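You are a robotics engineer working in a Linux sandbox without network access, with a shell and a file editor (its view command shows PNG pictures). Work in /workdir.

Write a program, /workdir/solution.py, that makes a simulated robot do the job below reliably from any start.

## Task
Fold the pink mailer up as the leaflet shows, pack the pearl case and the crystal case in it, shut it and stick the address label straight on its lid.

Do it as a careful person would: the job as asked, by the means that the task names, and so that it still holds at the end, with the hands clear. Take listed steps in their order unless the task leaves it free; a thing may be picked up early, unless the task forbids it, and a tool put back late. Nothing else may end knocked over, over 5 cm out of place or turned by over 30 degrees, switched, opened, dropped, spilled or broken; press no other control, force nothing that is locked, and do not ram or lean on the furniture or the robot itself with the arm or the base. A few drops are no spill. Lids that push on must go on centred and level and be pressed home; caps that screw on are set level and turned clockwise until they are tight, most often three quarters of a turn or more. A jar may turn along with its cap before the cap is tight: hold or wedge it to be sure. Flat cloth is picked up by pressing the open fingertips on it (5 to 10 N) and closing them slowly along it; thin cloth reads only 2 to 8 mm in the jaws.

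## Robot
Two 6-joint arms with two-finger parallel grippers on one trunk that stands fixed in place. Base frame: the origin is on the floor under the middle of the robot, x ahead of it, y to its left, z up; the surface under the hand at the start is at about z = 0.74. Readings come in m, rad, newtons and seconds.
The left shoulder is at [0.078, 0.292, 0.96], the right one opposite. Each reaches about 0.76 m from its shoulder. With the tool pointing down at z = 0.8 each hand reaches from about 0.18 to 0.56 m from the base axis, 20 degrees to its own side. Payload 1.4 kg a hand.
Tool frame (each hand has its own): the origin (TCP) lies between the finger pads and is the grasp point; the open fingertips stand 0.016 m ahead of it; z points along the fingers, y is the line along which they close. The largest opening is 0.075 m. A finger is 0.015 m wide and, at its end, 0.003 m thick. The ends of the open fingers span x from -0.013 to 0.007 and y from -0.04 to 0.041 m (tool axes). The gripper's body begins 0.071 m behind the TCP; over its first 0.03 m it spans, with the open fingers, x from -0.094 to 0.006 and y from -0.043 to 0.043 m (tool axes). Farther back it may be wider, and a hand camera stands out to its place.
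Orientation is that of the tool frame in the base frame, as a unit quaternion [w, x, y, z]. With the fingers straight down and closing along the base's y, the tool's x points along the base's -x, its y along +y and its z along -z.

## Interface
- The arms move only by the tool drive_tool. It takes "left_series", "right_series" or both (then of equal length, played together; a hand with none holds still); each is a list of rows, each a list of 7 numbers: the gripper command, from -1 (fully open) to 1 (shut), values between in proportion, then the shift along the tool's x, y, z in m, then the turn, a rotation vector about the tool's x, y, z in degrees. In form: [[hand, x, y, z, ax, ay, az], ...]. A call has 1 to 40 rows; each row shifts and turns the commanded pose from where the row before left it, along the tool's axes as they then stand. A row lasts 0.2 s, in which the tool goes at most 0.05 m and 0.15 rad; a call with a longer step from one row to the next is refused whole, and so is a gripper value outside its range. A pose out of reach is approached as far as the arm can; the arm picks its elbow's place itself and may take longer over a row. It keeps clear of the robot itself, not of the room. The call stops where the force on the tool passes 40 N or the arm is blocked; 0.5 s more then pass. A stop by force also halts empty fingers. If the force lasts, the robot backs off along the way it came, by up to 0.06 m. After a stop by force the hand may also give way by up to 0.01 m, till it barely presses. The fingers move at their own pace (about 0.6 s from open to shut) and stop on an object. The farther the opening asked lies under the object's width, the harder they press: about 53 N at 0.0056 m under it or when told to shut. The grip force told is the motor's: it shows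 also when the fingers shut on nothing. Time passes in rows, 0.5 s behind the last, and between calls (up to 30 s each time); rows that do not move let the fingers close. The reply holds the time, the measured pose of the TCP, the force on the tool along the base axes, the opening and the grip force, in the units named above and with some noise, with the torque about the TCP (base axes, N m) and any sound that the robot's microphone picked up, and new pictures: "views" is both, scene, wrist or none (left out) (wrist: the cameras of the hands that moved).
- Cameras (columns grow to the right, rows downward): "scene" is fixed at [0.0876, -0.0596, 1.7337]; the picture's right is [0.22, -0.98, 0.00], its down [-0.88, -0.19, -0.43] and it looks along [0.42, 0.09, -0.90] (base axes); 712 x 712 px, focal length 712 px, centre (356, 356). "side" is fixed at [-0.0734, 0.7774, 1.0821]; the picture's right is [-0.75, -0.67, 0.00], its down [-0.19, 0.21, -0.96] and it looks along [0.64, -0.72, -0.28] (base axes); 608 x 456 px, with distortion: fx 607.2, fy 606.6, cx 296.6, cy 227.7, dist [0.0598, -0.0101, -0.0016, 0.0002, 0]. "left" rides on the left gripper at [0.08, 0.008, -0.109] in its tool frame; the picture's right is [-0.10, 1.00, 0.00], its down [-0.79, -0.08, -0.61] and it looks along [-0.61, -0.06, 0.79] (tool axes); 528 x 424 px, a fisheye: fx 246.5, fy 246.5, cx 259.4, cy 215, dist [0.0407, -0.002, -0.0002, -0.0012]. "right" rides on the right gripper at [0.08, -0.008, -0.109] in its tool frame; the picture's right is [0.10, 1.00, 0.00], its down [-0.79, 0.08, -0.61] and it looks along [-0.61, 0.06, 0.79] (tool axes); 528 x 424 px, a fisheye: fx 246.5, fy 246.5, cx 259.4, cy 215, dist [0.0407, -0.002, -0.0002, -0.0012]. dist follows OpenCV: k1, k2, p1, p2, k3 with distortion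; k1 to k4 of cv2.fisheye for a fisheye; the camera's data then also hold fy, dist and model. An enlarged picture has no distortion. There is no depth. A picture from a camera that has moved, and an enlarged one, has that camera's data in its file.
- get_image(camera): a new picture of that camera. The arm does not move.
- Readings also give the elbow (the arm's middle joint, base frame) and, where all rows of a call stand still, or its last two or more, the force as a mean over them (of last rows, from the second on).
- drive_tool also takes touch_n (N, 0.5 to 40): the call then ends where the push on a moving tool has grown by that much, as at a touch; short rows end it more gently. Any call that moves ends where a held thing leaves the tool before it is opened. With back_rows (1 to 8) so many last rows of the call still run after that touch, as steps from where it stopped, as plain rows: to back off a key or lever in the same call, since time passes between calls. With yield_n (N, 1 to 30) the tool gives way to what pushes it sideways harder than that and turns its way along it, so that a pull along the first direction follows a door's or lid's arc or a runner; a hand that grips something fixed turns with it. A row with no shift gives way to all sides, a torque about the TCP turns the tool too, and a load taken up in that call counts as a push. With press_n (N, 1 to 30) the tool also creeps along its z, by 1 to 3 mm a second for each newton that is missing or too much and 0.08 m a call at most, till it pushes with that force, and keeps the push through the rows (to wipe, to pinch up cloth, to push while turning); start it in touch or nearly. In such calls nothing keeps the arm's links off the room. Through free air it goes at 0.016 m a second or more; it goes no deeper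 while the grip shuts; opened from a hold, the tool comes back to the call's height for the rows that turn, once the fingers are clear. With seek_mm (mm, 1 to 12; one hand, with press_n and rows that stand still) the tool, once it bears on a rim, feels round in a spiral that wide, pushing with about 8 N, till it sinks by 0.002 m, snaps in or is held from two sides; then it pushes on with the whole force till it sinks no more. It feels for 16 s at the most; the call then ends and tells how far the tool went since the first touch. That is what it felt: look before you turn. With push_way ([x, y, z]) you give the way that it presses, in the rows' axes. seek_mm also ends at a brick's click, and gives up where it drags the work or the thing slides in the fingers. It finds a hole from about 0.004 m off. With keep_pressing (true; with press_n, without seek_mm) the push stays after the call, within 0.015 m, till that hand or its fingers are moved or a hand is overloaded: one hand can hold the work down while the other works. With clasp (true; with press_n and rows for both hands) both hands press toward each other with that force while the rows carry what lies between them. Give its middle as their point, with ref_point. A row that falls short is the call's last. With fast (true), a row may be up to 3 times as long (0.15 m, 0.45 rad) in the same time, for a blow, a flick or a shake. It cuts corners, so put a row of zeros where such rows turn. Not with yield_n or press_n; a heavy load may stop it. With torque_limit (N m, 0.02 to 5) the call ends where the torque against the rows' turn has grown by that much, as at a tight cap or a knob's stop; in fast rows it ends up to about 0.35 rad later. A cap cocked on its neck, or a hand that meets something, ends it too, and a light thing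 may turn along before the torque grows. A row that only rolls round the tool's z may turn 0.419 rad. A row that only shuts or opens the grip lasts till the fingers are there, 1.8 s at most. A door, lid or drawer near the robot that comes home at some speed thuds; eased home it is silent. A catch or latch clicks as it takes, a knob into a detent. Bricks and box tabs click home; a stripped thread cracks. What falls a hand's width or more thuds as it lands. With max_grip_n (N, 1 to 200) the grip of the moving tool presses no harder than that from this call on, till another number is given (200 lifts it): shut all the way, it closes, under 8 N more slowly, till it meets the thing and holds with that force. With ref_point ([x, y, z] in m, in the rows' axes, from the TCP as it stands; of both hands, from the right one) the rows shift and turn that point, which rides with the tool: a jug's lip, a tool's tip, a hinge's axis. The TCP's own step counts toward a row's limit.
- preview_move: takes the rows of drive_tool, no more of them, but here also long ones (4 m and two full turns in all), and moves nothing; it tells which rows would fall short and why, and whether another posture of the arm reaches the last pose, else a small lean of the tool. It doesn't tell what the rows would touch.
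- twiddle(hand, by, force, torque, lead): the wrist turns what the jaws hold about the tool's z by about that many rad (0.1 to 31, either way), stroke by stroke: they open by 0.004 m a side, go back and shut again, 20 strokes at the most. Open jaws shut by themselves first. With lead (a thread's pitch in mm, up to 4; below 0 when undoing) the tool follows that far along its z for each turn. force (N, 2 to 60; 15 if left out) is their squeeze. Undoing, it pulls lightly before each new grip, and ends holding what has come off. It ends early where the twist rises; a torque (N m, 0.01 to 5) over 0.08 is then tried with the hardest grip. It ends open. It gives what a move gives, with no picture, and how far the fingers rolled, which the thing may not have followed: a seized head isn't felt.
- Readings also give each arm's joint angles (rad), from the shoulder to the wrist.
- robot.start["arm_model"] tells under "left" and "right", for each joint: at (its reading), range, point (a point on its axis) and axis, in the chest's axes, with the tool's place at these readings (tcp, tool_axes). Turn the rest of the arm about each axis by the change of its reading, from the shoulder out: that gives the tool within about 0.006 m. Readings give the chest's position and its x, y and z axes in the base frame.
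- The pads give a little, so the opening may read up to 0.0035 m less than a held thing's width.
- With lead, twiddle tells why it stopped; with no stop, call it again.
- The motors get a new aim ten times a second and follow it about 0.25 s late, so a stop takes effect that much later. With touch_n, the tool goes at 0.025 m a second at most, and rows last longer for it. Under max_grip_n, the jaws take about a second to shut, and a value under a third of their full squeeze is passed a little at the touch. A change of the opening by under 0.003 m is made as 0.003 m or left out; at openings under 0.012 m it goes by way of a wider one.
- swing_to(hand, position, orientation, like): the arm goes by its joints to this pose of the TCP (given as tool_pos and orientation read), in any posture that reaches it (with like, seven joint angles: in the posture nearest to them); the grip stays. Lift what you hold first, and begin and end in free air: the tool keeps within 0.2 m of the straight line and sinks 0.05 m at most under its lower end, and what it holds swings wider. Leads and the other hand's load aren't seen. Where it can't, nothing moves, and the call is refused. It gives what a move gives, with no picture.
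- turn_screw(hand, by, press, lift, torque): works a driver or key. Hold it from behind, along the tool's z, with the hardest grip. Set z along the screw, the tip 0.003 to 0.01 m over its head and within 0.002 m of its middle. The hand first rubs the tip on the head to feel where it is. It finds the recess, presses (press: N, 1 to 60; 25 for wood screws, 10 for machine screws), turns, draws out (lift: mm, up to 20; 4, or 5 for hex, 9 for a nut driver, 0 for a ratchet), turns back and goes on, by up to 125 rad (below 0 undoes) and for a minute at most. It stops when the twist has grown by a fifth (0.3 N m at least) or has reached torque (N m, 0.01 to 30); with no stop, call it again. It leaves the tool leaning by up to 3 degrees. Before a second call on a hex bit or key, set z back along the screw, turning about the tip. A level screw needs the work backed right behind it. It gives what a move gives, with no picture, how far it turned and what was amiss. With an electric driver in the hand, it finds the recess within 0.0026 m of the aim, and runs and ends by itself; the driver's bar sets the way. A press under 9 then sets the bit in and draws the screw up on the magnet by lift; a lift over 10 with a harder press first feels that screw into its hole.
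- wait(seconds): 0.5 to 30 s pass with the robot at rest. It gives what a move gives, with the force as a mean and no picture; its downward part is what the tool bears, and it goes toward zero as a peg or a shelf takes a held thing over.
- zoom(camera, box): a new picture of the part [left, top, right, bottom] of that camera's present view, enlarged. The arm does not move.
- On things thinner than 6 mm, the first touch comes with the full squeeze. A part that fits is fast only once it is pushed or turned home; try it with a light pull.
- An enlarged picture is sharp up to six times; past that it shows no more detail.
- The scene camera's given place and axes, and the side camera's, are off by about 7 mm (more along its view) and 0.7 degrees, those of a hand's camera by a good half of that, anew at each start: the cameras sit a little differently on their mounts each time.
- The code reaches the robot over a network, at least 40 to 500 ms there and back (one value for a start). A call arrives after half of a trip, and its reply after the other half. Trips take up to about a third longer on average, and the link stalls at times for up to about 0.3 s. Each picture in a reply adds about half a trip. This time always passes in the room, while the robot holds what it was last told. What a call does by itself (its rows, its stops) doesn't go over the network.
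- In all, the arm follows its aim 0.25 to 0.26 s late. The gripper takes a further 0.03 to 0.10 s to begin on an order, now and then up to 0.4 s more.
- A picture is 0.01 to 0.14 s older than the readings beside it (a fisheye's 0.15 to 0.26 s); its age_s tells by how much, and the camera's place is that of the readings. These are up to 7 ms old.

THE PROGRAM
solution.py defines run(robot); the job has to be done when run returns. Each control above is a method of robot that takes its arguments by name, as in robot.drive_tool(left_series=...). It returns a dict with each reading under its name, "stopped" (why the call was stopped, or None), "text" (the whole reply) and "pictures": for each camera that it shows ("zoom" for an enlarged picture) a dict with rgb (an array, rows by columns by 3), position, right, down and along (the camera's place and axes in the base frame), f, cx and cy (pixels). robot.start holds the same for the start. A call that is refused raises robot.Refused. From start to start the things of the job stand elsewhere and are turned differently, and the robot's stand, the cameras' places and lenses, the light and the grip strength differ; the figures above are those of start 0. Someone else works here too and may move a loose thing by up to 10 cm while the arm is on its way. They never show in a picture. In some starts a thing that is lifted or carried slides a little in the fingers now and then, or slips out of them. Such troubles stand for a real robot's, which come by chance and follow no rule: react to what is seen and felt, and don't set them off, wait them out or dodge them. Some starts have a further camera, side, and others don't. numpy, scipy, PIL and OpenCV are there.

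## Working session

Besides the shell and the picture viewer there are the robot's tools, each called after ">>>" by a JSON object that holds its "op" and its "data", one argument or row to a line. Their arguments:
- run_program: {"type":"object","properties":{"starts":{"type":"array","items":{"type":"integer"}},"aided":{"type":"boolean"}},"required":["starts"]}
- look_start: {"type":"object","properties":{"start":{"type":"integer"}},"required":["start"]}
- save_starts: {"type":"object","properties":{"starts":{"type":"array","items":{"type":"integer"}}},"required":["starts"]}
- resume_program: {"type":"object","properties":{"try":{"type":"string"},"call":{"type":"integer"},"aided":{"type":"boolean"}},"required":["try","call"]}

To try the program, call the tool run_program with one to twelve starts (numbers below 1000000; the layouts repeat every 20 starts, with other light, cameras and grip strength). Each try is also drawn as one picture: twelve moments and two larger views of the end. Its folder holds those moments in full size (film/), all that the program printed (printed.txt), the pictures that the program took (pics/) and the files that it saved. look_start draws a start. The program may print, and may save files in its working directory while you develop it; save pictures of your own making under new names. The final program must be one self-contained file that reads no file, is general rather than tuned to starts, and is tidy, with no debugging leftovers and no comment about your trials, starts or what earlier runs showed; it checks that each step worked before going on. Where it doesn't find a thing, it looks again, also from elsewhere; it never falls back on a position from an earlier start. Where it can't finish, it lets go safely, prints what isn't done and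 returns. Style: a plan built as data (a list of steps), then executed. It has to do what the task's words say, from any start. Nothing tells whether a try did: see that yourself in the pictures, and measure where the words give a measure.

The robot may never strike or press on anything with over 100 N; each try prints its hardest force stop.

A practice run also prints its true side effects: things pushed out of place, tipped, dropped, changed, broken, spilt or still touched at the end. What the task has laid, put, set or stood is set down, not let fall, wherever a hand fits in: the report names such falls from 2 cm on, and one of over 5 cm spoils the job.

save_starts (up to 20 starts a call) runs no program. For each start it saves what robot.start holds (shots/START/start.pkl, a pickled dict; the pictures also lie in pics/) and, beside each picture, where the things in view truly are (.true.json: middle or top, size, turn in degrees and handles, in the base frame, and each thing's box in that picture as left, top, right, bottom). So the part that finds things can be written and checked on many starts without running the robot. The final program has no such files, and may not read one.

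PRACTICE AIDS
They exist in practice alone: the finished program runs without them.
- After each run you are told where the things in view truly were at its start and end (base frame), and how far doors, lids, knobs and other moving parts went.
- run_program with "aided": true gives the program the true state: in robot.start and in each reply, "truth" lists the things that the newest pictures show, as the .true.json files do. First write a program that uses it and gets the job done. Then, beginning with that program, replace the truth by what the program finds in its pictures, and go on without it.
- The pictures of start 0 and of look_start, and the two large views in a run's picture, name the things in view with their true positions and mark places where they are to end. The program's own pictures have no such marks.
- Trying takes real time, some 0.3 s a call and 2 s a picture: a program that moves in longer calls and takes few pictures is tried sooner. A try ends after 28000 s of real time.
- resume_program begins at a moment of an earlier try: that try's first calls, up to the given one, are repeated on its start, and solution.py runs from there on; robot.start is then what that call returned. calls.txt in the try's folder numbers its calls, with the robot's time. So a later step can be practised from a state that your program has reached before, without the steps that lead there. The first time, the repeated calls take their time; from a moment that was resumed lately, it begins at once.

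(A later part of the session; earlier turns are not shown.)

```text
truly, parts that move: pink mailer tuck flap turns from 90 (shut) to 0 (open) degrees: -0 at the start, -0 to 118 on the way, 88.1 at the end; pink mailer front wall turns from 90 (shut) to 0 (open) degrees: 0 at the start, 0 to 142.3 on the way, 89.4 at the end; pink mailer lid turns from 90 (shut) to 0 (open) degrees: -0 at the start, -23.9 to 91.5 on the way, 91.4 at the end; pink mailer left front ear turns from 90 (shut) to 0 (open) degrees: -0 at the start, -13.1 to 159 on the way, 89.8 at the end; pink mailer right lid wing turns from 90 (shut) to 0 (open) degrees: 0 at the start, 0 to 152.9 on the way, 90.4 at the end; pink mailer left lid wing turns from 90 (shut) to 0 (open) degrees: 0 at the start, -2.5 to 153.4 on the way, 90.9 at the end; pink mailer left outer wall turns from 90 (shut) to 0 (open) degrees: -0 at the start, -0.2 to 90.6 on the way, 89.5 at the end; pink mailer back wall turns from 90 (shut) to 0 (open) degrees: -0 at the start, -0.2 to 91.4 on the way, 91.1 at the end
The mailer is folded, packed, shut and labelled.

start 123: the program ran to its end; ended at 1534 s after 718 calls; force stops 0; side effects: none; picture: runs/133_start123/film.png
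truly, at the start (base frame, m): pink mailer middle [0.367, 0.02, 0.741], turned 134.0 degrees; pearl case middle [0.463, 0.297, 0.748], turned 81.0 degrees; pink mailer inside top [0.364, 0.017, 0.742], turned 134.0 degrees; crystal case middle [0.331, 0.356, 0.748], turned 149.0 degrees; address label middle [0.522, -0.228, 0.815], turned -98.0 degrees; pink mailer right front ear middle [0.345, 0.154, 0.741], turned to -0.0 degrees (shut 90.0, open 0.0); pink mailer right inner wall middle [0.242, 0.148, 0.741], turned to 0.0 degrees (shut 90.0, open 0.0); pink mailer right wall top middle [0.263, 0.127, 0.741], turned to 0.0 degrees (shut 90.0, open 0.0); pink mailer right outer wall middle [0.284, 0.106, 0.741], turned to -0.0 degrees (shut 90.0, open 0.0); pink mailer front wall middle [0.424, 0.075, 0.741], turned to 0.0 degrees (shut 90.0, open 0.0); pink mailer right back ear middle [0.233, 0.046, 0.741], turned to 0.0 degrees (shut 90.0, open 0.0); pink mailer left lid wing middle [0.324, -0.164, 0.741], turned to 0.0 degrees (shut 90.0, open 0.0); pink mailer back wall middle [0.31, -0.036, 0.741], turned to -0.0 degrees (shut 90.0, open 0.0); pink mailer left front ear middle [0.501, -0.006, 0.741], turned to -0.0 degrees (shut 90.0, open 0.0); pink mailer tuck flap middle [0.2, -0.142, 0.741], turned to -0.0 degrees (shut 90.0, open 0.0); pink mailer right lid wing middle [0.182, -0.018, 0.741], turned to 0.0 degrees (shut 90.0, open 0.0)
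truly, at the end (base frame, m): pink mailer middle [0.38, 0.004, 0.741], turned -86.0 degrees; pink mailer inside top [0.384, 0.005, 0.742], turned -86.0 degrees; address label middle [0.381, -0.015, 0.795], turned -86.0 degrees; pink mailer right wall top middle [0.385, -0.085, 0.796], turned to 83.1 degrees (shut 90.0, open 0.0); pink mailer left wall top middle [0.374, 0.094, 0.796], turned to 83.7 degrees (shut 90.0, open 0.0); label feeder middle [0.564, -0.234, 0.777], turned -98.0 degrees; pink mailer right outer wall middle [0.386, -0.088, 0.769], turned to 89.5 degrees (shut 90.0, open 0.0); pink mailer left front ear middle [0.344, 0.092, 0.767], turned to 89.5 degrees (shut 90.0, open 0.0); pink mailer right inner wall middle [0.385, -0.082, 0.77], turned to 96.1 degrees (shut 90.0, open 0.0); pink mailer right lid wing middle [0.385, -0.077, 0.774], turned to 91.6 degrees (shut 90.0, open 0.0); pink mailer left outer wall middle [0.374, 0.096, 0.769], turned to 89.5 degrees (shut 90.0, open 0.0); pink mailer right front ear middle [0.356, -0.087, 0.767], turned to 89.5 degrees (shut 90.0, open 0.0); pink mailer left lid wing middle [0.375, 0.087, 0.774], turned to 89.7 degrees (shut 90.0, open 0.0); pink mailer left inner wall middle [0.375, 0.09, 0.77], turned to 95.5 degrees (shut 90.0, open 0.0); pink mailer lid middle [0.38, 0.004, 0.794], turned to 91.2 degrees (shut 90.0, open 0.0); pink mailer front wall middle [0.327, 0.001, 0.768], turned to 89.2 degrees (shut 90.0, open 0.0)
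truly, parts that move: pink mailer right front ear turns from 90 (shut) to 0 (open) degrees: -0 at the start, -15.5 to 162.5 on the way, 89.5 at the end; pink mailer right inner wall turns from 90 (shut) to 0 (open) degrees: 0 at the start, -0.3 to 135.7 on the way, 96.1 at the end; pink mailer right wall top turns from 90 (shut) to 0 (open) degrees: 0 at the start, -1.7 to 84.8 on the way, 83.1 at the end; pink mailer right outer wall turns from 90 (shut) to 0 (open) degrees: -0 at the start, -0.2 to 90.5 on the way, 89.5 at the end; pink mailer front wall turns from 90 (shut) to 0 (open) degrees: 0 at the start, 0 to 143.3 on the way, 89.2 at the end; pink mailer right back ear turns from 90 (shut) to 0 (open) degrees: 0 at the start, 0 to 157.3 on the way, 89.5 at the end; pink mailer left lid wing turns from 90 (shut) to 0 (open) degrees: 0 at the start, -1.1 to 151.7 on the way, 89.7 at the end; pink mailer back wall turns from 90 (shut) to 0 (open) degrees: -0 at the start, -0.3 to 91.4 on the way, 91.3 at the end
The mailer is folded, packed, shut and labelled.

start 124: the program ran to its end; ended at 1569 s after 789 calls; force stops 0; side effects: none; picture: runs/133_start124/film.png
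truly, at the start (base frame, m): pink mailer middle [0.337, 0.062, 0.741], turned -176.0 degrees; pearl case middle [0.447, 0.237, 0.748], turned -33.0 degrees; pink mailer inside top [0.338, 0.058, 0.742], turned -176.0 degrees; crystal case middle [0.293, 0.25, 0.748], turned -67.0 degrees; address label middle [0.241, -0.32, 0.815], turned -83.0 degrees; pink mailer lid middle [0.349, -0.095, 0.741], turned to -0.0 degrees (shut 90.0, open 0.0); pink mailer back wall middle [0.343, -0.017, 0.741], turned to -0.0 degrees (shut 90.0, open 0.0); pink mailer right lid wing middle [0.247, -0.104, 0.741], turned to 0.0 degrees (shut 90.0, open 0.0); pink mailer tuck flap middle [0.354, -0.17, 0.741], turned to -0.0 degrees (shut 90.0, open 0.0); pink mailer right back ear middle [0.232, -0.024, 0.741], turned to 0.0 degrees (shut 90.0, open 0.0); pink mailer left lid wing middle [0.451, -0.089, 0.741], turned to 0.0 degrees (shut 90.0, open 0.0); pink mailer left back ear middle [0.455, -0.007, 0.741], turned to 0.0 degrees (shut 90.0, open 0.0); pink mailer right outer wall middle [0.218, 0.054, 0.741], turned to -0.0 degrees (shut 90.0, open 0.0); pink mailer front wall middle [0.332, 0.141, 0.741], turned to 0.0 degrees (shut 90.0, open 0.0); pink mailer right wall top middle [0.188, 0.051, 0.741], turned to 0.0 degrees (shut 90.0, open 0.0); pink mailer left outer wall middle [0.457, 0.071, 0.741], turned to -0.0 degrees (shut 90.0, open 0.0)
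truly, at the end (base frame, m): pink mailer middle [0.373, 0.001, 0.741], turned -89.0 degrees; pink mailer inside top [0.377, 0.001, 0.742], turned -89.0 degrees; address label middle [0.377, -0.02, 0.795], turned -88.0 degrees; label feeder middle [0.284, -0.315, 0.777], turned -83.0 degrees; pink mailer right wall top middle [0.376, -0.088, 0.796], turned to 83.4 degrees (shut 90.0, open 0.0); pink mailer left wall top middle [0.371, 0.091, 0.796], turned to 82.2 degrees (shut 90.0, open 0.0); pink mailer right outer wall middle [0.376, -0.091, 0.769], turned to 89.5 degrees (shut 90.0, open 0.0); pink mailer left front ear middle [0.341, 0.09, 0.767], turned to 89.5 degrees (shut 90.0, open 0.0); pink mailer left outer wall middle [0.371, 0.093, 0.769], turned to 89.5 degrees (shut 90.0, open 0.0); pink mailer right lid wing middle [0.375, -0.081, 0.774], turned to 89.9 degrees (shut 90.0, open 0.0); pink mailer right inner wall middle [0.376, -0.085, 0.77], turned to 95.8 degrees (shut 90.0, open 0.0); pink mailer left lid wing middle [0.371, 0.083, 0.774], turned to 90.1 degrees (shut 90.0, open 0.0); pink mailer left inner wall middle [0.371, 0.087, 0.77], turned to 97.0 degrees (shut 90.0, open 0.0); pink mailer right front ear middle [0.346, -0.089, 0.767], turned to 89.4 degrees (shut 90.0, open 0.0); pink mailer lid middle [0.373, 0.001, 0.794], turned to 91.2 degrees (shut 90.0, open 0.0); pink mailer front wall middle [0.321, 0.0, 0.768], turned to 89.2 degrees (shut 90.0, open 0.0)
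truly, parts that move: pink mailer lid turns from 90 (shut) to 0 (open) degrees: -0 at the start, -27.5 to 91.5 on the way, 91.2 at the end; pink mailer back wall turns from 90 (shut) to 0 (open) degrees: -0 at the start, -0.4 to 91.6 on the way, 91.3 at the end; pink mailer right lid wing turns from 90 (shut) to 0 (open) degrees: 0 at the start, 0 to 152 on the way, 89.9 at the end; pink mailer tuck flap turns from 90 (shut) to 0 (open) degrees: -0 at the start, -0 to 119.2 on the way, 88.4 at the end; pink mailer right back ear turns from 90 (shut) to 0 (open) degrees: 0 at the start, 0 to 157.3 on the way, 89.4 at the end; pink mailer left lid wing turns from 90 (shut) to 0 (open) degrees: 0 at the start, -3.1 to 153.7 on the way, 90.1 at the end; pink mailer left back ear turns from 90 (shut) to 0 (open) degrees: 0 at the start, 0 to 156.7 on the way, 89.8 at the end; pink mailer right outer wall turns from 90 (shut) to 0 (open) degrees: -0 at the start, -0.1 to 90.6 on the way, 89.5 at the end
The mailer is folded, packed, shut and labelled.

start 125: the program ran to its end; ended at 1696 s after 727 calls; force stops 0; side effects: none; picture: runs/133_start125/film.png
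truly, at the start (base frame, m): pink mailer middle [0.309, 0.01, 0.741], turned -111.0 degrees; pearl case middle [0.498, 0.19, 0.748], turned -151.0 degrees; pink mailer inside top [0.312, 0.009, 0.742], turned -111.0 degrees; crystal case middle [0.366, 0.316, 0.748], turned 56.0 degrees; address label middle [0.394, -0.329, 0.815], turned -105.0 degrees; pink mailer right back ear middle [0.342, -0.122, 0.741], turned to 0.0 degrees (shut 90.0, open 0.0); pink mailer left front ear middle [0.276, 0.142, 0.741], turned to -0.0 degrees (shut 90.0, open 0.0); pink mailer right outer wall middle [0.266, -0.102, 0.741], turned to -0.0 degrees (shut 90.0, open 0.0); pink mailer left outer wall middle [0.351, 0.122, 0.741], turned to -0.0 degrees (shut 90.0, open 0.0); pink mailer left wall top middle [0.362, 0.15, 0.741], turned to 0.0 degrees (shut 90.0, open 0.0); pink mailer right wall top middle [0.255, -0.13, 0.741], turned to 0.0 degrees (shut 90.0, open 0.0); pink mailer left inner wall middle [0.373, 0.178, 0.741], turned to 0.0 degrees (shut 90.0, open 0.0); pink mailer right inner wall middle [0.245, -0.157, 0.741], turned to 0.0 degrees (shut 90.0, open 0.0); pink mailer back wall middle [0.383, -0.018, 0.741], turned to -0.0 degrees (shut 90.0, open 0.0); pink mailer right lid wing middle [0.421, -0.142, 0.741], turned to 0.0 degrees (shut 90.0, open 0.0); pink mailer front wall middle [0.235, 0.038, 0.741], turned to 0.0 degrees (shut 90.0, open 0.0)
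truly, at the end (base frame, m): pink mailer middle [0.254, 0.004, 0.793], turned -95.0 degrees; pearl case middle [0.549, 0.205, 0.748], turned -146.0 degrees; pink mailer inside top [0.256, 0.004, 0.789], turned -95.0 degrees; crystal case middle [0.366, 0.316, 0.748], turned 56.0 degrees; address label middle [0.394, -0.329, 0.815], turned -105.0 degrees; pink mailer right front ear middle [0.27, -0.087, 0.824], turned to 89.5 degrees (shut 90.0, open 0.0); pink mailer left outer wall middle [0.29, 0.093, 0.795], turned to 89.5 degrees (shut 90.0, open 0.0); pink mailer left wall top middle [0.317, 0.088, 0.796], turned to 82.2 degrees (shut 90.0, open 0.0); pink mailer right outer wall middle [0.273, -0.09, 0.795], turned to 89.5 degrees (shut 90.0, open 0.0); pink mailer front wall middle [0.278, 0.002, 0.847], turned to 89.9 degrees (shut 90.0, open 0.0); pink mailer left lid wing middle [0.372, 0.096, 0.743], turned to -0.0 degrees (shut 90.0, open 0.0); pink mailer right lid wing middle [0.353, -0.108, 0.743], turned to 0.1 degrees (shut 90.0, open 0.0); pink mailer lid middle [0.361, -0.006, 0.743], turned to -3.7 degrees (shut 90.0, open 0.0); label feeder middle [0.435, -0.34, 0.777], turned -105.0 degrees; pink mailer tuck flap middle [0.436, -0.013, 0.742], turned to 0.3 degrees (shut 90.0, open 0.0); leaflet middle [0.696, 0.065, 0.873], turned -95.0 degrees
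truly, parts that move: pink mailer right back ear turns from 90 (shut) to 0 (open) degrees: 0 at the start, 0 to 154.4 on the way, 89.5 at the end; pink mailer left front ear turns from 90 (shut) to 0 (open) degrees: -0 at the start, -17.9 to 157.3 on the way, 89.5 at the end; pink mailer right outer wall turns from 90 (shut) to 0 (open) degrees: -0 at the start, -0.2 to 90.5 on the way, 89.5 at the end; pink mailer left outer wall turns from 90 (shut) to 0 (open) degrees: -0 at the start, -0.2 to 90.6 on the way, 89.5 at the end; pink mailer left wall top turns from 90 (shut) to 0 (open) degrees: 0 at the start, -1.3 to 83.5 on the way, 82.2 at the end; pink mailer right wall top turns from 90 (shut) to 0 (open) degrees: 0 at the start, 0 to 84 on the way, 82.6 at the end; pink mailer left inner wall turns from 90 (shut) to 0 (open) degrees: 0 at the start, 0 to 136.6 on the way, 97 at the end; pink mailer right inner wall turns from 90 (shut) to 0 (open) degrees: 0 at the start, 0 to 132.5 on the way, 96.6 at the end
Could not pack the pearl case: the mailer is not to be seen. Not done: pack the pearl case; pack the crystal case; fold the right wing; fold the left wing; fold the tuck flap; shut the lid; peel the label off its feeder; lay the label on the lid; press the label on.

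start 126: the program ran to its end; ended at 1382 s after 668 calls; force stops 0; side effects: none; picture: runs/133_start126/film.png
truly, at the start (base frame, m): pink mailer middle [0.317, -0.095, 0.741], turned -2.0 degrees; pearl case middle [0.557, 0.241, 0.748], turned -165.0 degrees; pink mailer inside top [0.317, -0.091, 0.742], turned -2.0 degrees; crystal case middle [0.273, 0.255, 0.748], turned -124.0 degrees; address label middle [0.536, -0.3, 0.815], turned -114.0 degrees; pink mailer lid middle [0.322, 0.062, 0.741], turned to -0.0 degrees (shut 90.0, open 0.0); pink mailer front wall middle [0.315, -0.174, 0.741], turned to 0.0 degrees (shut 90.0, open 0.0); pink mailer tuck flap middle [0.324, 0.137, 0.741], turned to -0.0 degrees (shut 90.0, open 0.0); pink mailer right front ear middle [0.427, -0.176, 0.741], turned to -0.0 degrees (shut 90.0, open 0.0); pink mailer right lid wing middle [0.424, 0.061, 0.741], turned to 0.0 degrees (shut 90.0, open 0.0); pink mailer left lid wing middle [0.219, 0.066, 0.741], turned to 0.0 degrees (shut 90.0, open 0.0); pink mailer back wall middle [0.319, -0.016, 0.741], turned to -0.0 degrees (shut 90.0, open 0.0); pink mailer right outer wall middle [0.437, -0.099, 0.741], turned to -0.0 degrees (shut 90.0, open 0.0); pink mailer right wall top middle [0.467, -0.1, 0.741], turned to 0.0 degrees (shut 90.0, open 0.0); pink mailer left front ear middle [0.203, -0.17, 0.741], turned to -0.0 degrees (shut 90.0, open 0.0); pink mailer right back ear middle [0.431, -0.02, 0.741], turned to 0.0 degrees (shut 90.0, open 0.0)
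truly, at the end (base frame, m): pink mailer middle [0.355, 0.0, 0.741], turned -90.0 degrees; pink mailer inside top [0.359, 0.0, 0.742], turned -90.0 degrees; address label middle [0.352, -0.017, 0.795], turned -90.0 degrees; pink mailer right wall top middle [0.355, -0.09, 0.796], turned to 84.3 degrees (shut 90.0, open 0.0); pink mailer left wall top middle [0.356, 0.089, 0.796], turned to 83.4 degrees (shut 90.0, open 0.0); pink mailer right outer wall middle [0.355, -0.092, 0.769], turned to 89.5 degrees (shut 90.0, open 0.0); pink mailer left outer wall middle [0.356, 0.092, 0.769], turned to 89.5 degrees (shut 90.0, open 0.0); pink mailer left lid wing middle [0.356, 0.082, 0.774], turned to 88.9 degrees (shut 90.0, open 0.0); pink mailer right lid wing middle [0.355, -0.082, 0.774], turned to 90.9 degrees (shut 90.0, open 0.0); pink mailer right inner wall middle [0.355, -0.086, 0.77], turned to 95.0 degrees (shut 90.0, open 0.0); pink mailer left inner wall middle [0.356, 0.086, 0.77], turned to 95.8 degrees (shut 90.0, open 0.0); pink mailer right front ear middle [0.325, -0.089, 0.767], turned to 89.5 degrees (shut 90.0, open 0.0); label feeder middle [0.576, -0.317, 0.777], turned -114.0 degrees; pink mailer lid middle [0.355, 0.0, 0.794], turned to 91.2 degrees (shut 90.0, open 0.0); pink mailer back wall middle [0.407, -0.001, 0.769], turned to 91.2 degrees (shut 90.0, open 0.0); pink mailer front wall middle [0.303, 0.0, 0.768], turned to 89.2 degrees (shut 90.0, open 0.0)
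truly, parts that move: pink mailer lid turns from 90 (shut) to 0 (open) degrees: -0 at the start, -27.1 to 91.5 on the way, 91.2 at the end; pink mailer front wall turns from 90 (shut) to 0 (open) degrees: 0 at the start, 0 to 144.3 on the way, 89.2 at the end; pink mailer tuck flap turns from 90 (shut) to 0 (open) degrees: -0 at the start, -0 to 119.9 on the way, 88.3 at the end; pink mailer right front ear turns from 90 (shut) to 0 (open) degrees: -0 at the start, -18.9 to 162.2 on the way, 89.5 at the end; pink mailer right lid wing turns from 90 (shut) to 0 (open) degrees: 0 at the start, 0 to 155.7 on the way, 90.9 at the end; pink mailer left lid wing turns from 90 (shut) to 0 (open) degrees: 0 at the start, 0 to 152.9 on the way, 88.9 at the end; pink mailer back wall turns from 90 (shut) to 0 (open) degrees: -0 at the start, -0.4 to 91.4 on the way, 91.2 at the end; pink mailer right outer wall turns from 90 (shut) to 0 (open) degrees: -0 at the start, -0.1 to 90.6 on the way, 89.5 at the end
The mailer is folded, packed, shut and labelled.

start 127: the program ran to its end; ended at 1246 s after 630 calls; force stops 0; side effects: none; picture: runs/133_start127/film.png
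truly, at the start (base frame, m): pink mailer middle [0.25, -0.116, 0.741], turned -114.0 degrees; pearl case middle [0.266, 0.149, 0.748], turned -55.0 degrees; pink mailer inside top [0.253, -0.117, 0.742], turned -114.0 degrees; crystal case middle [0.412, 0.093, 0.748], turned -143.0 degrees; address label middle [0.459, -0.461, 0.815], turned -64.0 degrees; pink mailer left wall top middle [0.311, 0.021, 0.741], turned to 0.0 degrees (shut 90.0, open 0.0); pink mailer left outer wall middle [0.299, -0.007, 0.741], turned to -0.0 degrees (shut 90.0, open 0.0); pink mailer left front ear middle [0.224, 0.018, 0.741], turned to -0.0 degrees (shut 90.0, open 0.0); pink mailer left inner wall middle [0.323, 0.048, 0.741], turned to 0.0 degrees (shut 90.0, open 0.0); pink mailer left back ear middle [0.367, -0.045, 0.741], turned to 0.0 degrees (shut 90.0, open 0.0); pink mailer right back ear middle [0.275, -0.25, 0.741], turned to 0.0 degrees (shut 90.0, open 0.0); pink mailer right lid wing middle [0.353, -0.274, 0.741], turned to 0.0 degrees (shut 90.0, open 0.0); pink mailer front wall middle [0.178, -0.083, 0.741], turned to 0.0 degrees (shut 90.0, open 0.0); pink mailer back wall middle [0.323, -0.148, 0.741], turned to -0.0 degrees (shut 90.0, open 0.0); pink mailer lid middle [0.394, -0.18, 0.741], turned to -0.0 degrees (shut 90.0, open 0.0); pink mailer right outer wall middle [0.201, -0.225, 0.741], turned to -0.0 degrees (shut 90.0, open 0.0)
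truly, at the end (base frame, m): pink mailer middle [0.318, 0.109, 0.741], turned -92.0 degrees; pearl case middle [0.251, 0.471, 0.748], turned -100.0 degrees; pink mailer inside top [0.322, 0.109, 0.742], turned -92.0 degrees; crystal case middle [0.474, 0.275, 0.748], turned -180.0 degrees; address label middle [0.459, -0.461, 0.815], turned -64.0 degrees; pink mailer left inner wall middle [0.323, 0.287, 0.75], turned to 19.2 degrees (shut 90.0, open 0.0); pink mailer left wall top middle [0.322, 0.259, 0.741], turned to 0.2 degrees (shut 90.0, open 0.0); pink mailer right inner wall middle [0.313, -0.068, 0.752], turned to 21.7 degrees (shut 90.0, open 0.0); pink mailer left front ear middle [0.263, 0.222, 0.767], turned to -12.5 degrees (shut 90.0, open 0.0); pink mailer left outer wall middle [0.321, 0.229, 0.741], turned to 0.0 degrees (shut 90.0, open 0.0); pink mailer right wall top middle [0.313, -0.04, 0.741], turned to 0.7 degrees (shut 90.0, open 0.0); pink mailer right back ear middle [0.393, 0.02, 0.764], turned to 94.2 degrees (shut 90.0, open 0.0); pink mailer left back ear middle [0.398, 0.196, 0.764], turned to 91.8 degrees (shut 90.0, open 0.0); pink mailer right outer wall middle [0.314, -0.01, 0.741], turned to 0.0 degrees (shut 90.0, open 0.0); pink mailer right lid wing middle [0.473, 0.003, 0.741], turned to 0.3 degrees (shut 90.0, open 0.0); pink mailer right front ear middle [0.256, 0.0, 0.767], turned to -12.5 degrees (shut 90.0, open 0.0)
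truly, parts that move: pink mailer left wall top turns from 90 (shut) to 0 (open) degrees: 0 at the start, -0.8 to 9 on the way, 0.2 at the end; pink mailer left outer wall turns from 90 (shut) to 0 (open) degrees: -0 at the start, -0.2 to 0.5 on the way, 0 at the end; pink mailer left front ear turns from 90 (shut) to 0 (open) degrees: -0 at the start, -26.6 to 1.4 on the way, -12.5 at the end; pink mailer left inner wall turns from 90 (shut) to 0 (open) degrees: 0 at the start, 0 to 44.6 on the way, 19.2 at the end; pink mailer left back ear turns from 90 (shut) to 0 (open) degrees: 0 at the start, 0 to 156.2 on the way, 91.8 at the end; pink mailer right back ear turns from 90 (shut) to 0 (open) degrees: 0 at the start, 0 to 158.6 on the way, 94.2 at the end; pink mailer right lid wing turns from 90 (shut) to 0 (open) degrees: 0 at the start, -0.1 to 0.4 on the way, 0.3 at the end; pink mailer front wall turns from 90 (shut) to 0 (open) degrees: 0 at the start, 0 to 146.9 on the way, 87.7 at the end
Could not raise the front wall: the front stands at 76 degrees. Not done: raise the front wall; fold the right front ear; fold the left front ear; lift the back wall; lock the left side wall; lock the right side wall; pack the pearl case; pack the crystal case; fold the right wing; fold the left wing; fold the tuck flap; shut the lid; peel the label off its feeder; lay the label on the lid; press the label on.

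start 128: the program ran to its end; ended at 1384 s after 646 calls; force stops 0; side effects: none; picture: runs/133_start128/film.png
truly, at the start (base frame, m): pink mailer middle [0.341, 0.09, 0.741], turned -108.0 degrees; pearl case middle [0.389, 0.361, 0.748], turned -78.0 degrees; pink mailer inside top [0.345, 0.089, 0.742], turned -108.0 degrees; crystal case middle [0.507, 0.306, 0.748], turned 82.0 degrees; address label middle [0.568, -0.261, 0.815], turned -61.0 degrees; pink mailer right wall top middle [0.295, -0.052, 0.741], turned to 0.0 degrees (shut 90.0, open 0.0); pink mailer right outer wall middle [0.304, -0.024, 0.741], turned to -0.0 degrees (shut 90.0, open 0.0); pink mailer right inner wall middle [0.285, -0.08, 0.741], turned to 0.0 degrees (shut 90.0, open 0.0); pink mailer left inner wall middle [0.396, 0.26, 0.741], turned to 0.0 degrees (shut 90.0, open 0.0); pink mailer right front ear middle [0.232, 0.008, 0.741], turned to -0.0 degrees (shut 90.0, open 0.0); pink mailer left wall top middle [0.387, 0.232, 0.741], turned to 0.0 degrees (shut 90.0, open 0.0); pink mailer left front ear middle [0.301, 0.221, 0.741], turned to -0.0 degrees (shut 90.0, open 0.0); pink mailer left outer wall middle [0.378, 0.204, 0.741], turned to -0.0 degrees (shut 90.0, open 0.0); pink mailer right back ear middle [0.38, -0.04, 0.741], turned to 0.0 degrees (shut 90.0, open 0.0); pink mailer left back ear middle [0.45, 0.172, 0.741], turned to 0.0 degrees (shut 90.0, open 0.0); pink mailer front wall middle [0.266, 0.115, 0.741], turned to 0.0 degrees (shut 90.0, open 0.0)
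truly, at the end (base frame, m): pink mailer middle [0.334, -0.004, 0.741], turned -90.0 degrees; pink mailer inside top [0.338, -0.004, 0.742], turned -90.0 degrees; address label middle [0.335, -0.025, 0.795], turned -89.0 degrees; pink mailer left wall top middle [0.334, 0.086, 0.796], turned to 83.6 degrees (shut 90.0, open 0.0); pink mailer right wall top middle [0.335, -0.093, 0.796], turned to 81.8 degrees (shut 90.0, open 0.0); pink mailer left outer wall middle [0.334, 0.088, 0.769], turned to 89.5 degrees (shut 90.0, open 0.0); pink mailer left front ear middle [0.304, 0.085, 0.767], turned to 89.5 degrees (shut 90.0, open 0.0); pink mailer left lid wing middle [0.334, 0.078, 0.774], turned to 90.2 degrees (shut 90.0, open 0.0); pink mailer left inner wall middle [0.334, 0.082, 0.77], turned to 95.7 degrees (shut 90.0, open 0.0); pink mailer right outer wall middle [0.335, -0.096, 0.769], turned to 89.5 degrees (shut 90.0, open 0.0); pink mailer right inner wall middle [0.334, -0.09, 0.77], turned to 97.4 degrees (shut 90.0, open 0.0); pink mailer right lid wing middle [0.334, -0.086, 0.774], turned to 90.4 degrees (shut 90.0, open 0.0); pink mailer right front ear middle [0.305, -0.093, 0.767], turned to 89.5 degrees (shut 90.0, open 0.0); label feeder middle [0.606, -0.24, 0.777], turned -61.0 degrees; pink mailer lid middle [0.334, -0.004, 0.794], turned to 91.2 degrees (shut 90.0, open 0.0); pink mailer back wall middle [0.386, -0.004, 0.769], turned to 91.2 degrees (shut 90.0, open 0.0)
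truly, parts that move: pink mailer right wall top turns from 90 (shut) to 0 (open) degrees: 0 at the start, 0 to 83.9 on the way, 81.8 at the end; pink mailer right outer wall turns from 90 (shut) to 0 (open) degrees: -0 at the start, -0.2 to 90.6 on the way, 89.5 at the end; pink mailer right inner wall turns from 90 (shut) to 0 (open) degrees: 0 at the start, 0 to 137.9 on the way, 97.4 at the end; pink mailer left inner wall turns from 90 (shut) to 0 (open) degrees: 0 at the start, 0 to 141.1 on the way, 95.7 at the end; pink mailer right front ear turns from 90 (shut) to 0 (open) degrees: -0 at the start, -29.5 to 162.4 on the way, 89.5 at the end; pink mailer left wall top turns from 90 (shut) to 0 (open) degrees: 0 at the start, 0 to 85 on the way, 83.6 at the end; pink mailer left front ear turns from 90 (shut) to 0 (open) degrees: -0 at the start, -29.5 to 161.3 on the way, 89.5 at the end; pink mailer left outer wall turns from 90 (shut) to 0 (open) degrees: -0 at the start, -0.2 to 90.5 on the way, 89.5 at the end
The mailer is folded, packed, shut and labelled.

start 129: the program ran to its end; ended at 1647 s after 788 calls; force stops 0; side effects: none; picture: runs/133_start129/film.png
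truly, at the start (base frame, m): pink mailer middle [0.276, 0.035, 0.741], turned -88.0 degrees; pearl case middle [0.256, 0.308, 0.748], turned -136.0 degrees; pink mailer inside top [0.28, 0.035, 0.742], turned -88.0 degrees; crystal case middle [0.437, 0.226, 0.748], turned 108.0 degrees; address label middle [0.314, -0.338, 0.815], turned -90.0 degrees; pink mailer right outer wall middle [0.281, -0.085, 0.741], turned to -0.0 degrees (shut 90.0, open 0.0); pink mailer right wall top middle [0.282, -0.115, 0.741], turned to 0.0 degrees (shut 90.0, open 0.0); pink mailer right front ear middle [0.202, -0.08, 0.741], turned to -0.0 degrees (shut 90.0, open 0.0); pink mailer right back ear middle [0.358, -0.074, 0.741], turned to 0.0 degrees (shut 90.0, open 0.0); pink mailer front wall middle [0.197, 0.032, 0.741], turned to 0.0 degrees (shut 90.0, open 0.0); pink mailer right inner wall middle [0.283, -0.144, 0.741], turned to 0.0 degrees (shut 90.0, open 0.0); pink mailer left outer wall middle [0.272, 0.154, 0.741], turned to -0.0 degrees (shut 90.0, open 0.0); pink mailer left wall top middle [0.271, 0.184, 0.741], turned to 0.0 degrees (shut 90.0, open 0.0); pink mailer back wall middle [0.356, 0.038, 0.741], turned to -0.0 degrees (shut 90.0, open 0.0); pink mailer left inner wall middle [0.27, 0.214, 0.741], turned to 0.0 degrees (shut 90.0, open 0.0); pink mailer left back ear middle [0.35, 0.149, 0.741], turned to 0.0 degrees (shut 90.0, open 0.0)
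truly, at the end (base frame, m): pink mailer middle [0.337, 0.0, 0.741], turned -90.0 degrees; pink mailer inside top [0.341, 0.0, 0.742], turned -90.0 degrees; address label middle [0.337, -0.021, 0.795], turned -90.0 degrees; label feeder middle [0.357, -0.338, 0.777], turned -90.0 degrees; pink mailer left wall top middle [0.337, 0.089, 0.796], turned to 83.6 degrees (shut 90.0, open 0.0); pink mailer right wall top middle [0.338, -0.09, 0.796], turned to 83.8 degrees (shut 90.0, open 0.0); pink mailer left outer wall middle [0.337, 0.092, 0.769], turned to 89.5 degrees (shut 90.0, open 0.0); pink mailer left front ear middle [0.307, 0.089, 0.767], turned to 89.5 degrees (shut 90.0, open 0.0); pink mailer left lid wing middle [0.337, 0.082, 0.774], turned to 89.6 degrees (shut 90.0, open 0.0); pink mailer left inner wall middle [0.337, 0.086, 0.77], turned to 95.6 degrees (shut 90.0, open 0.0); pink mailer right outer wall middle [0.338, -0.092, 0.769], turned to 89.5 degrees (shut 90.0, open 0.0); pink mailer right lid wing middle [0.338, -0.083, 0.774], turned to 89.5 degrees (shut 90.0, open 0.0); pink mailer right inner wall middle [0.338, -0.086, 0.77], turned to 95.4 degrees (shut 90.0, open 0.0); pink mailer lid middle [0.337, 0.0, 0.794], turned to 91.2 degrees (shut 90.0, open 0.0); pink mailer front wall middle [0.285, 0.0, 0.768], turned to 89.2 degrees (shut 90.0, open 0.0); pink mailer tuck flap middle [0.287, 0.0, 0.767], turned to 88.4 degrees (shut 90.0, open 0.0)
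truly, parts that move: pink mailer right outer wall turns from 90 (shut) to 0 (open) degrees: -0 at the start, -0.2 to 90.6 on the way, 89.5 at the end; pink mailer right wall top turns from 90 (shut) to 0 (open) degrees: 0 at the start, 0 to 85.7 on the way, 83.8 at the end; pink mailer right front ear turns from 90 (shut) to 0 (open) degrees: -0 at the start, -17.5 to 164.7 on the way, 89.5 at the end; pink mailer right back ear turns from 90 (shut) to 0 (open) degrees: 0 at the start, 0 to 158.7 on the way, 89.5 at the end; pink mailer front wall turns from 90 (shut) to 0 (open) degrees: 0 at the start, 0 to 143.7 on the way, 89.2 at the end; pink mailer right inner wall turns from 90 (shut) to 0 (open) degrees: 0 at the start, 0 to 131.9 on the way, 95.4 at the end; pink mailer left outer wall turns from 90 (shut) to 0 (open) degrees: -0 at the start, -0.2 to 90.5 on the way, 89.5 at the end; pink mailer left wall top turns from 90 (shut) to 0 (open) degrees: 0 at the start, 0 to 85 on the way, 83.6 at the end
The mailer is folded, packed, shut and labelled.
```

```bash
cd /workdir/runs; for s in 125 127; do echo == $s; cat 133_start$s/printed.txt; wc -l 133_start$s/calls.txt; done
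```

```text
== 125
Could not pack the pearl case: the mailer is not to be seen. Not done: pack the pearl case; pack the crystal case; fold the right wing; fold the left wing; fold the tuck flap; shut the lid; peel the label off its feeder; lay the label on the lid; press the label on.
727 133_start125/calls.txt
== 127
Could not raise the front wall: the front stands at 76 degrees. Not done: raise the front wall; fold the right front ear; fold the left front ear; lift the back wall; lock the left side wall; lock the right side wall; pack the pearl case; pack the crystal case; fold the right wing; fold the left wing; fold the tuck flap; shut the lid; peel the label off its feeder; lay the label on the lid; press the label on.
630 133_start127/calls.txt
```

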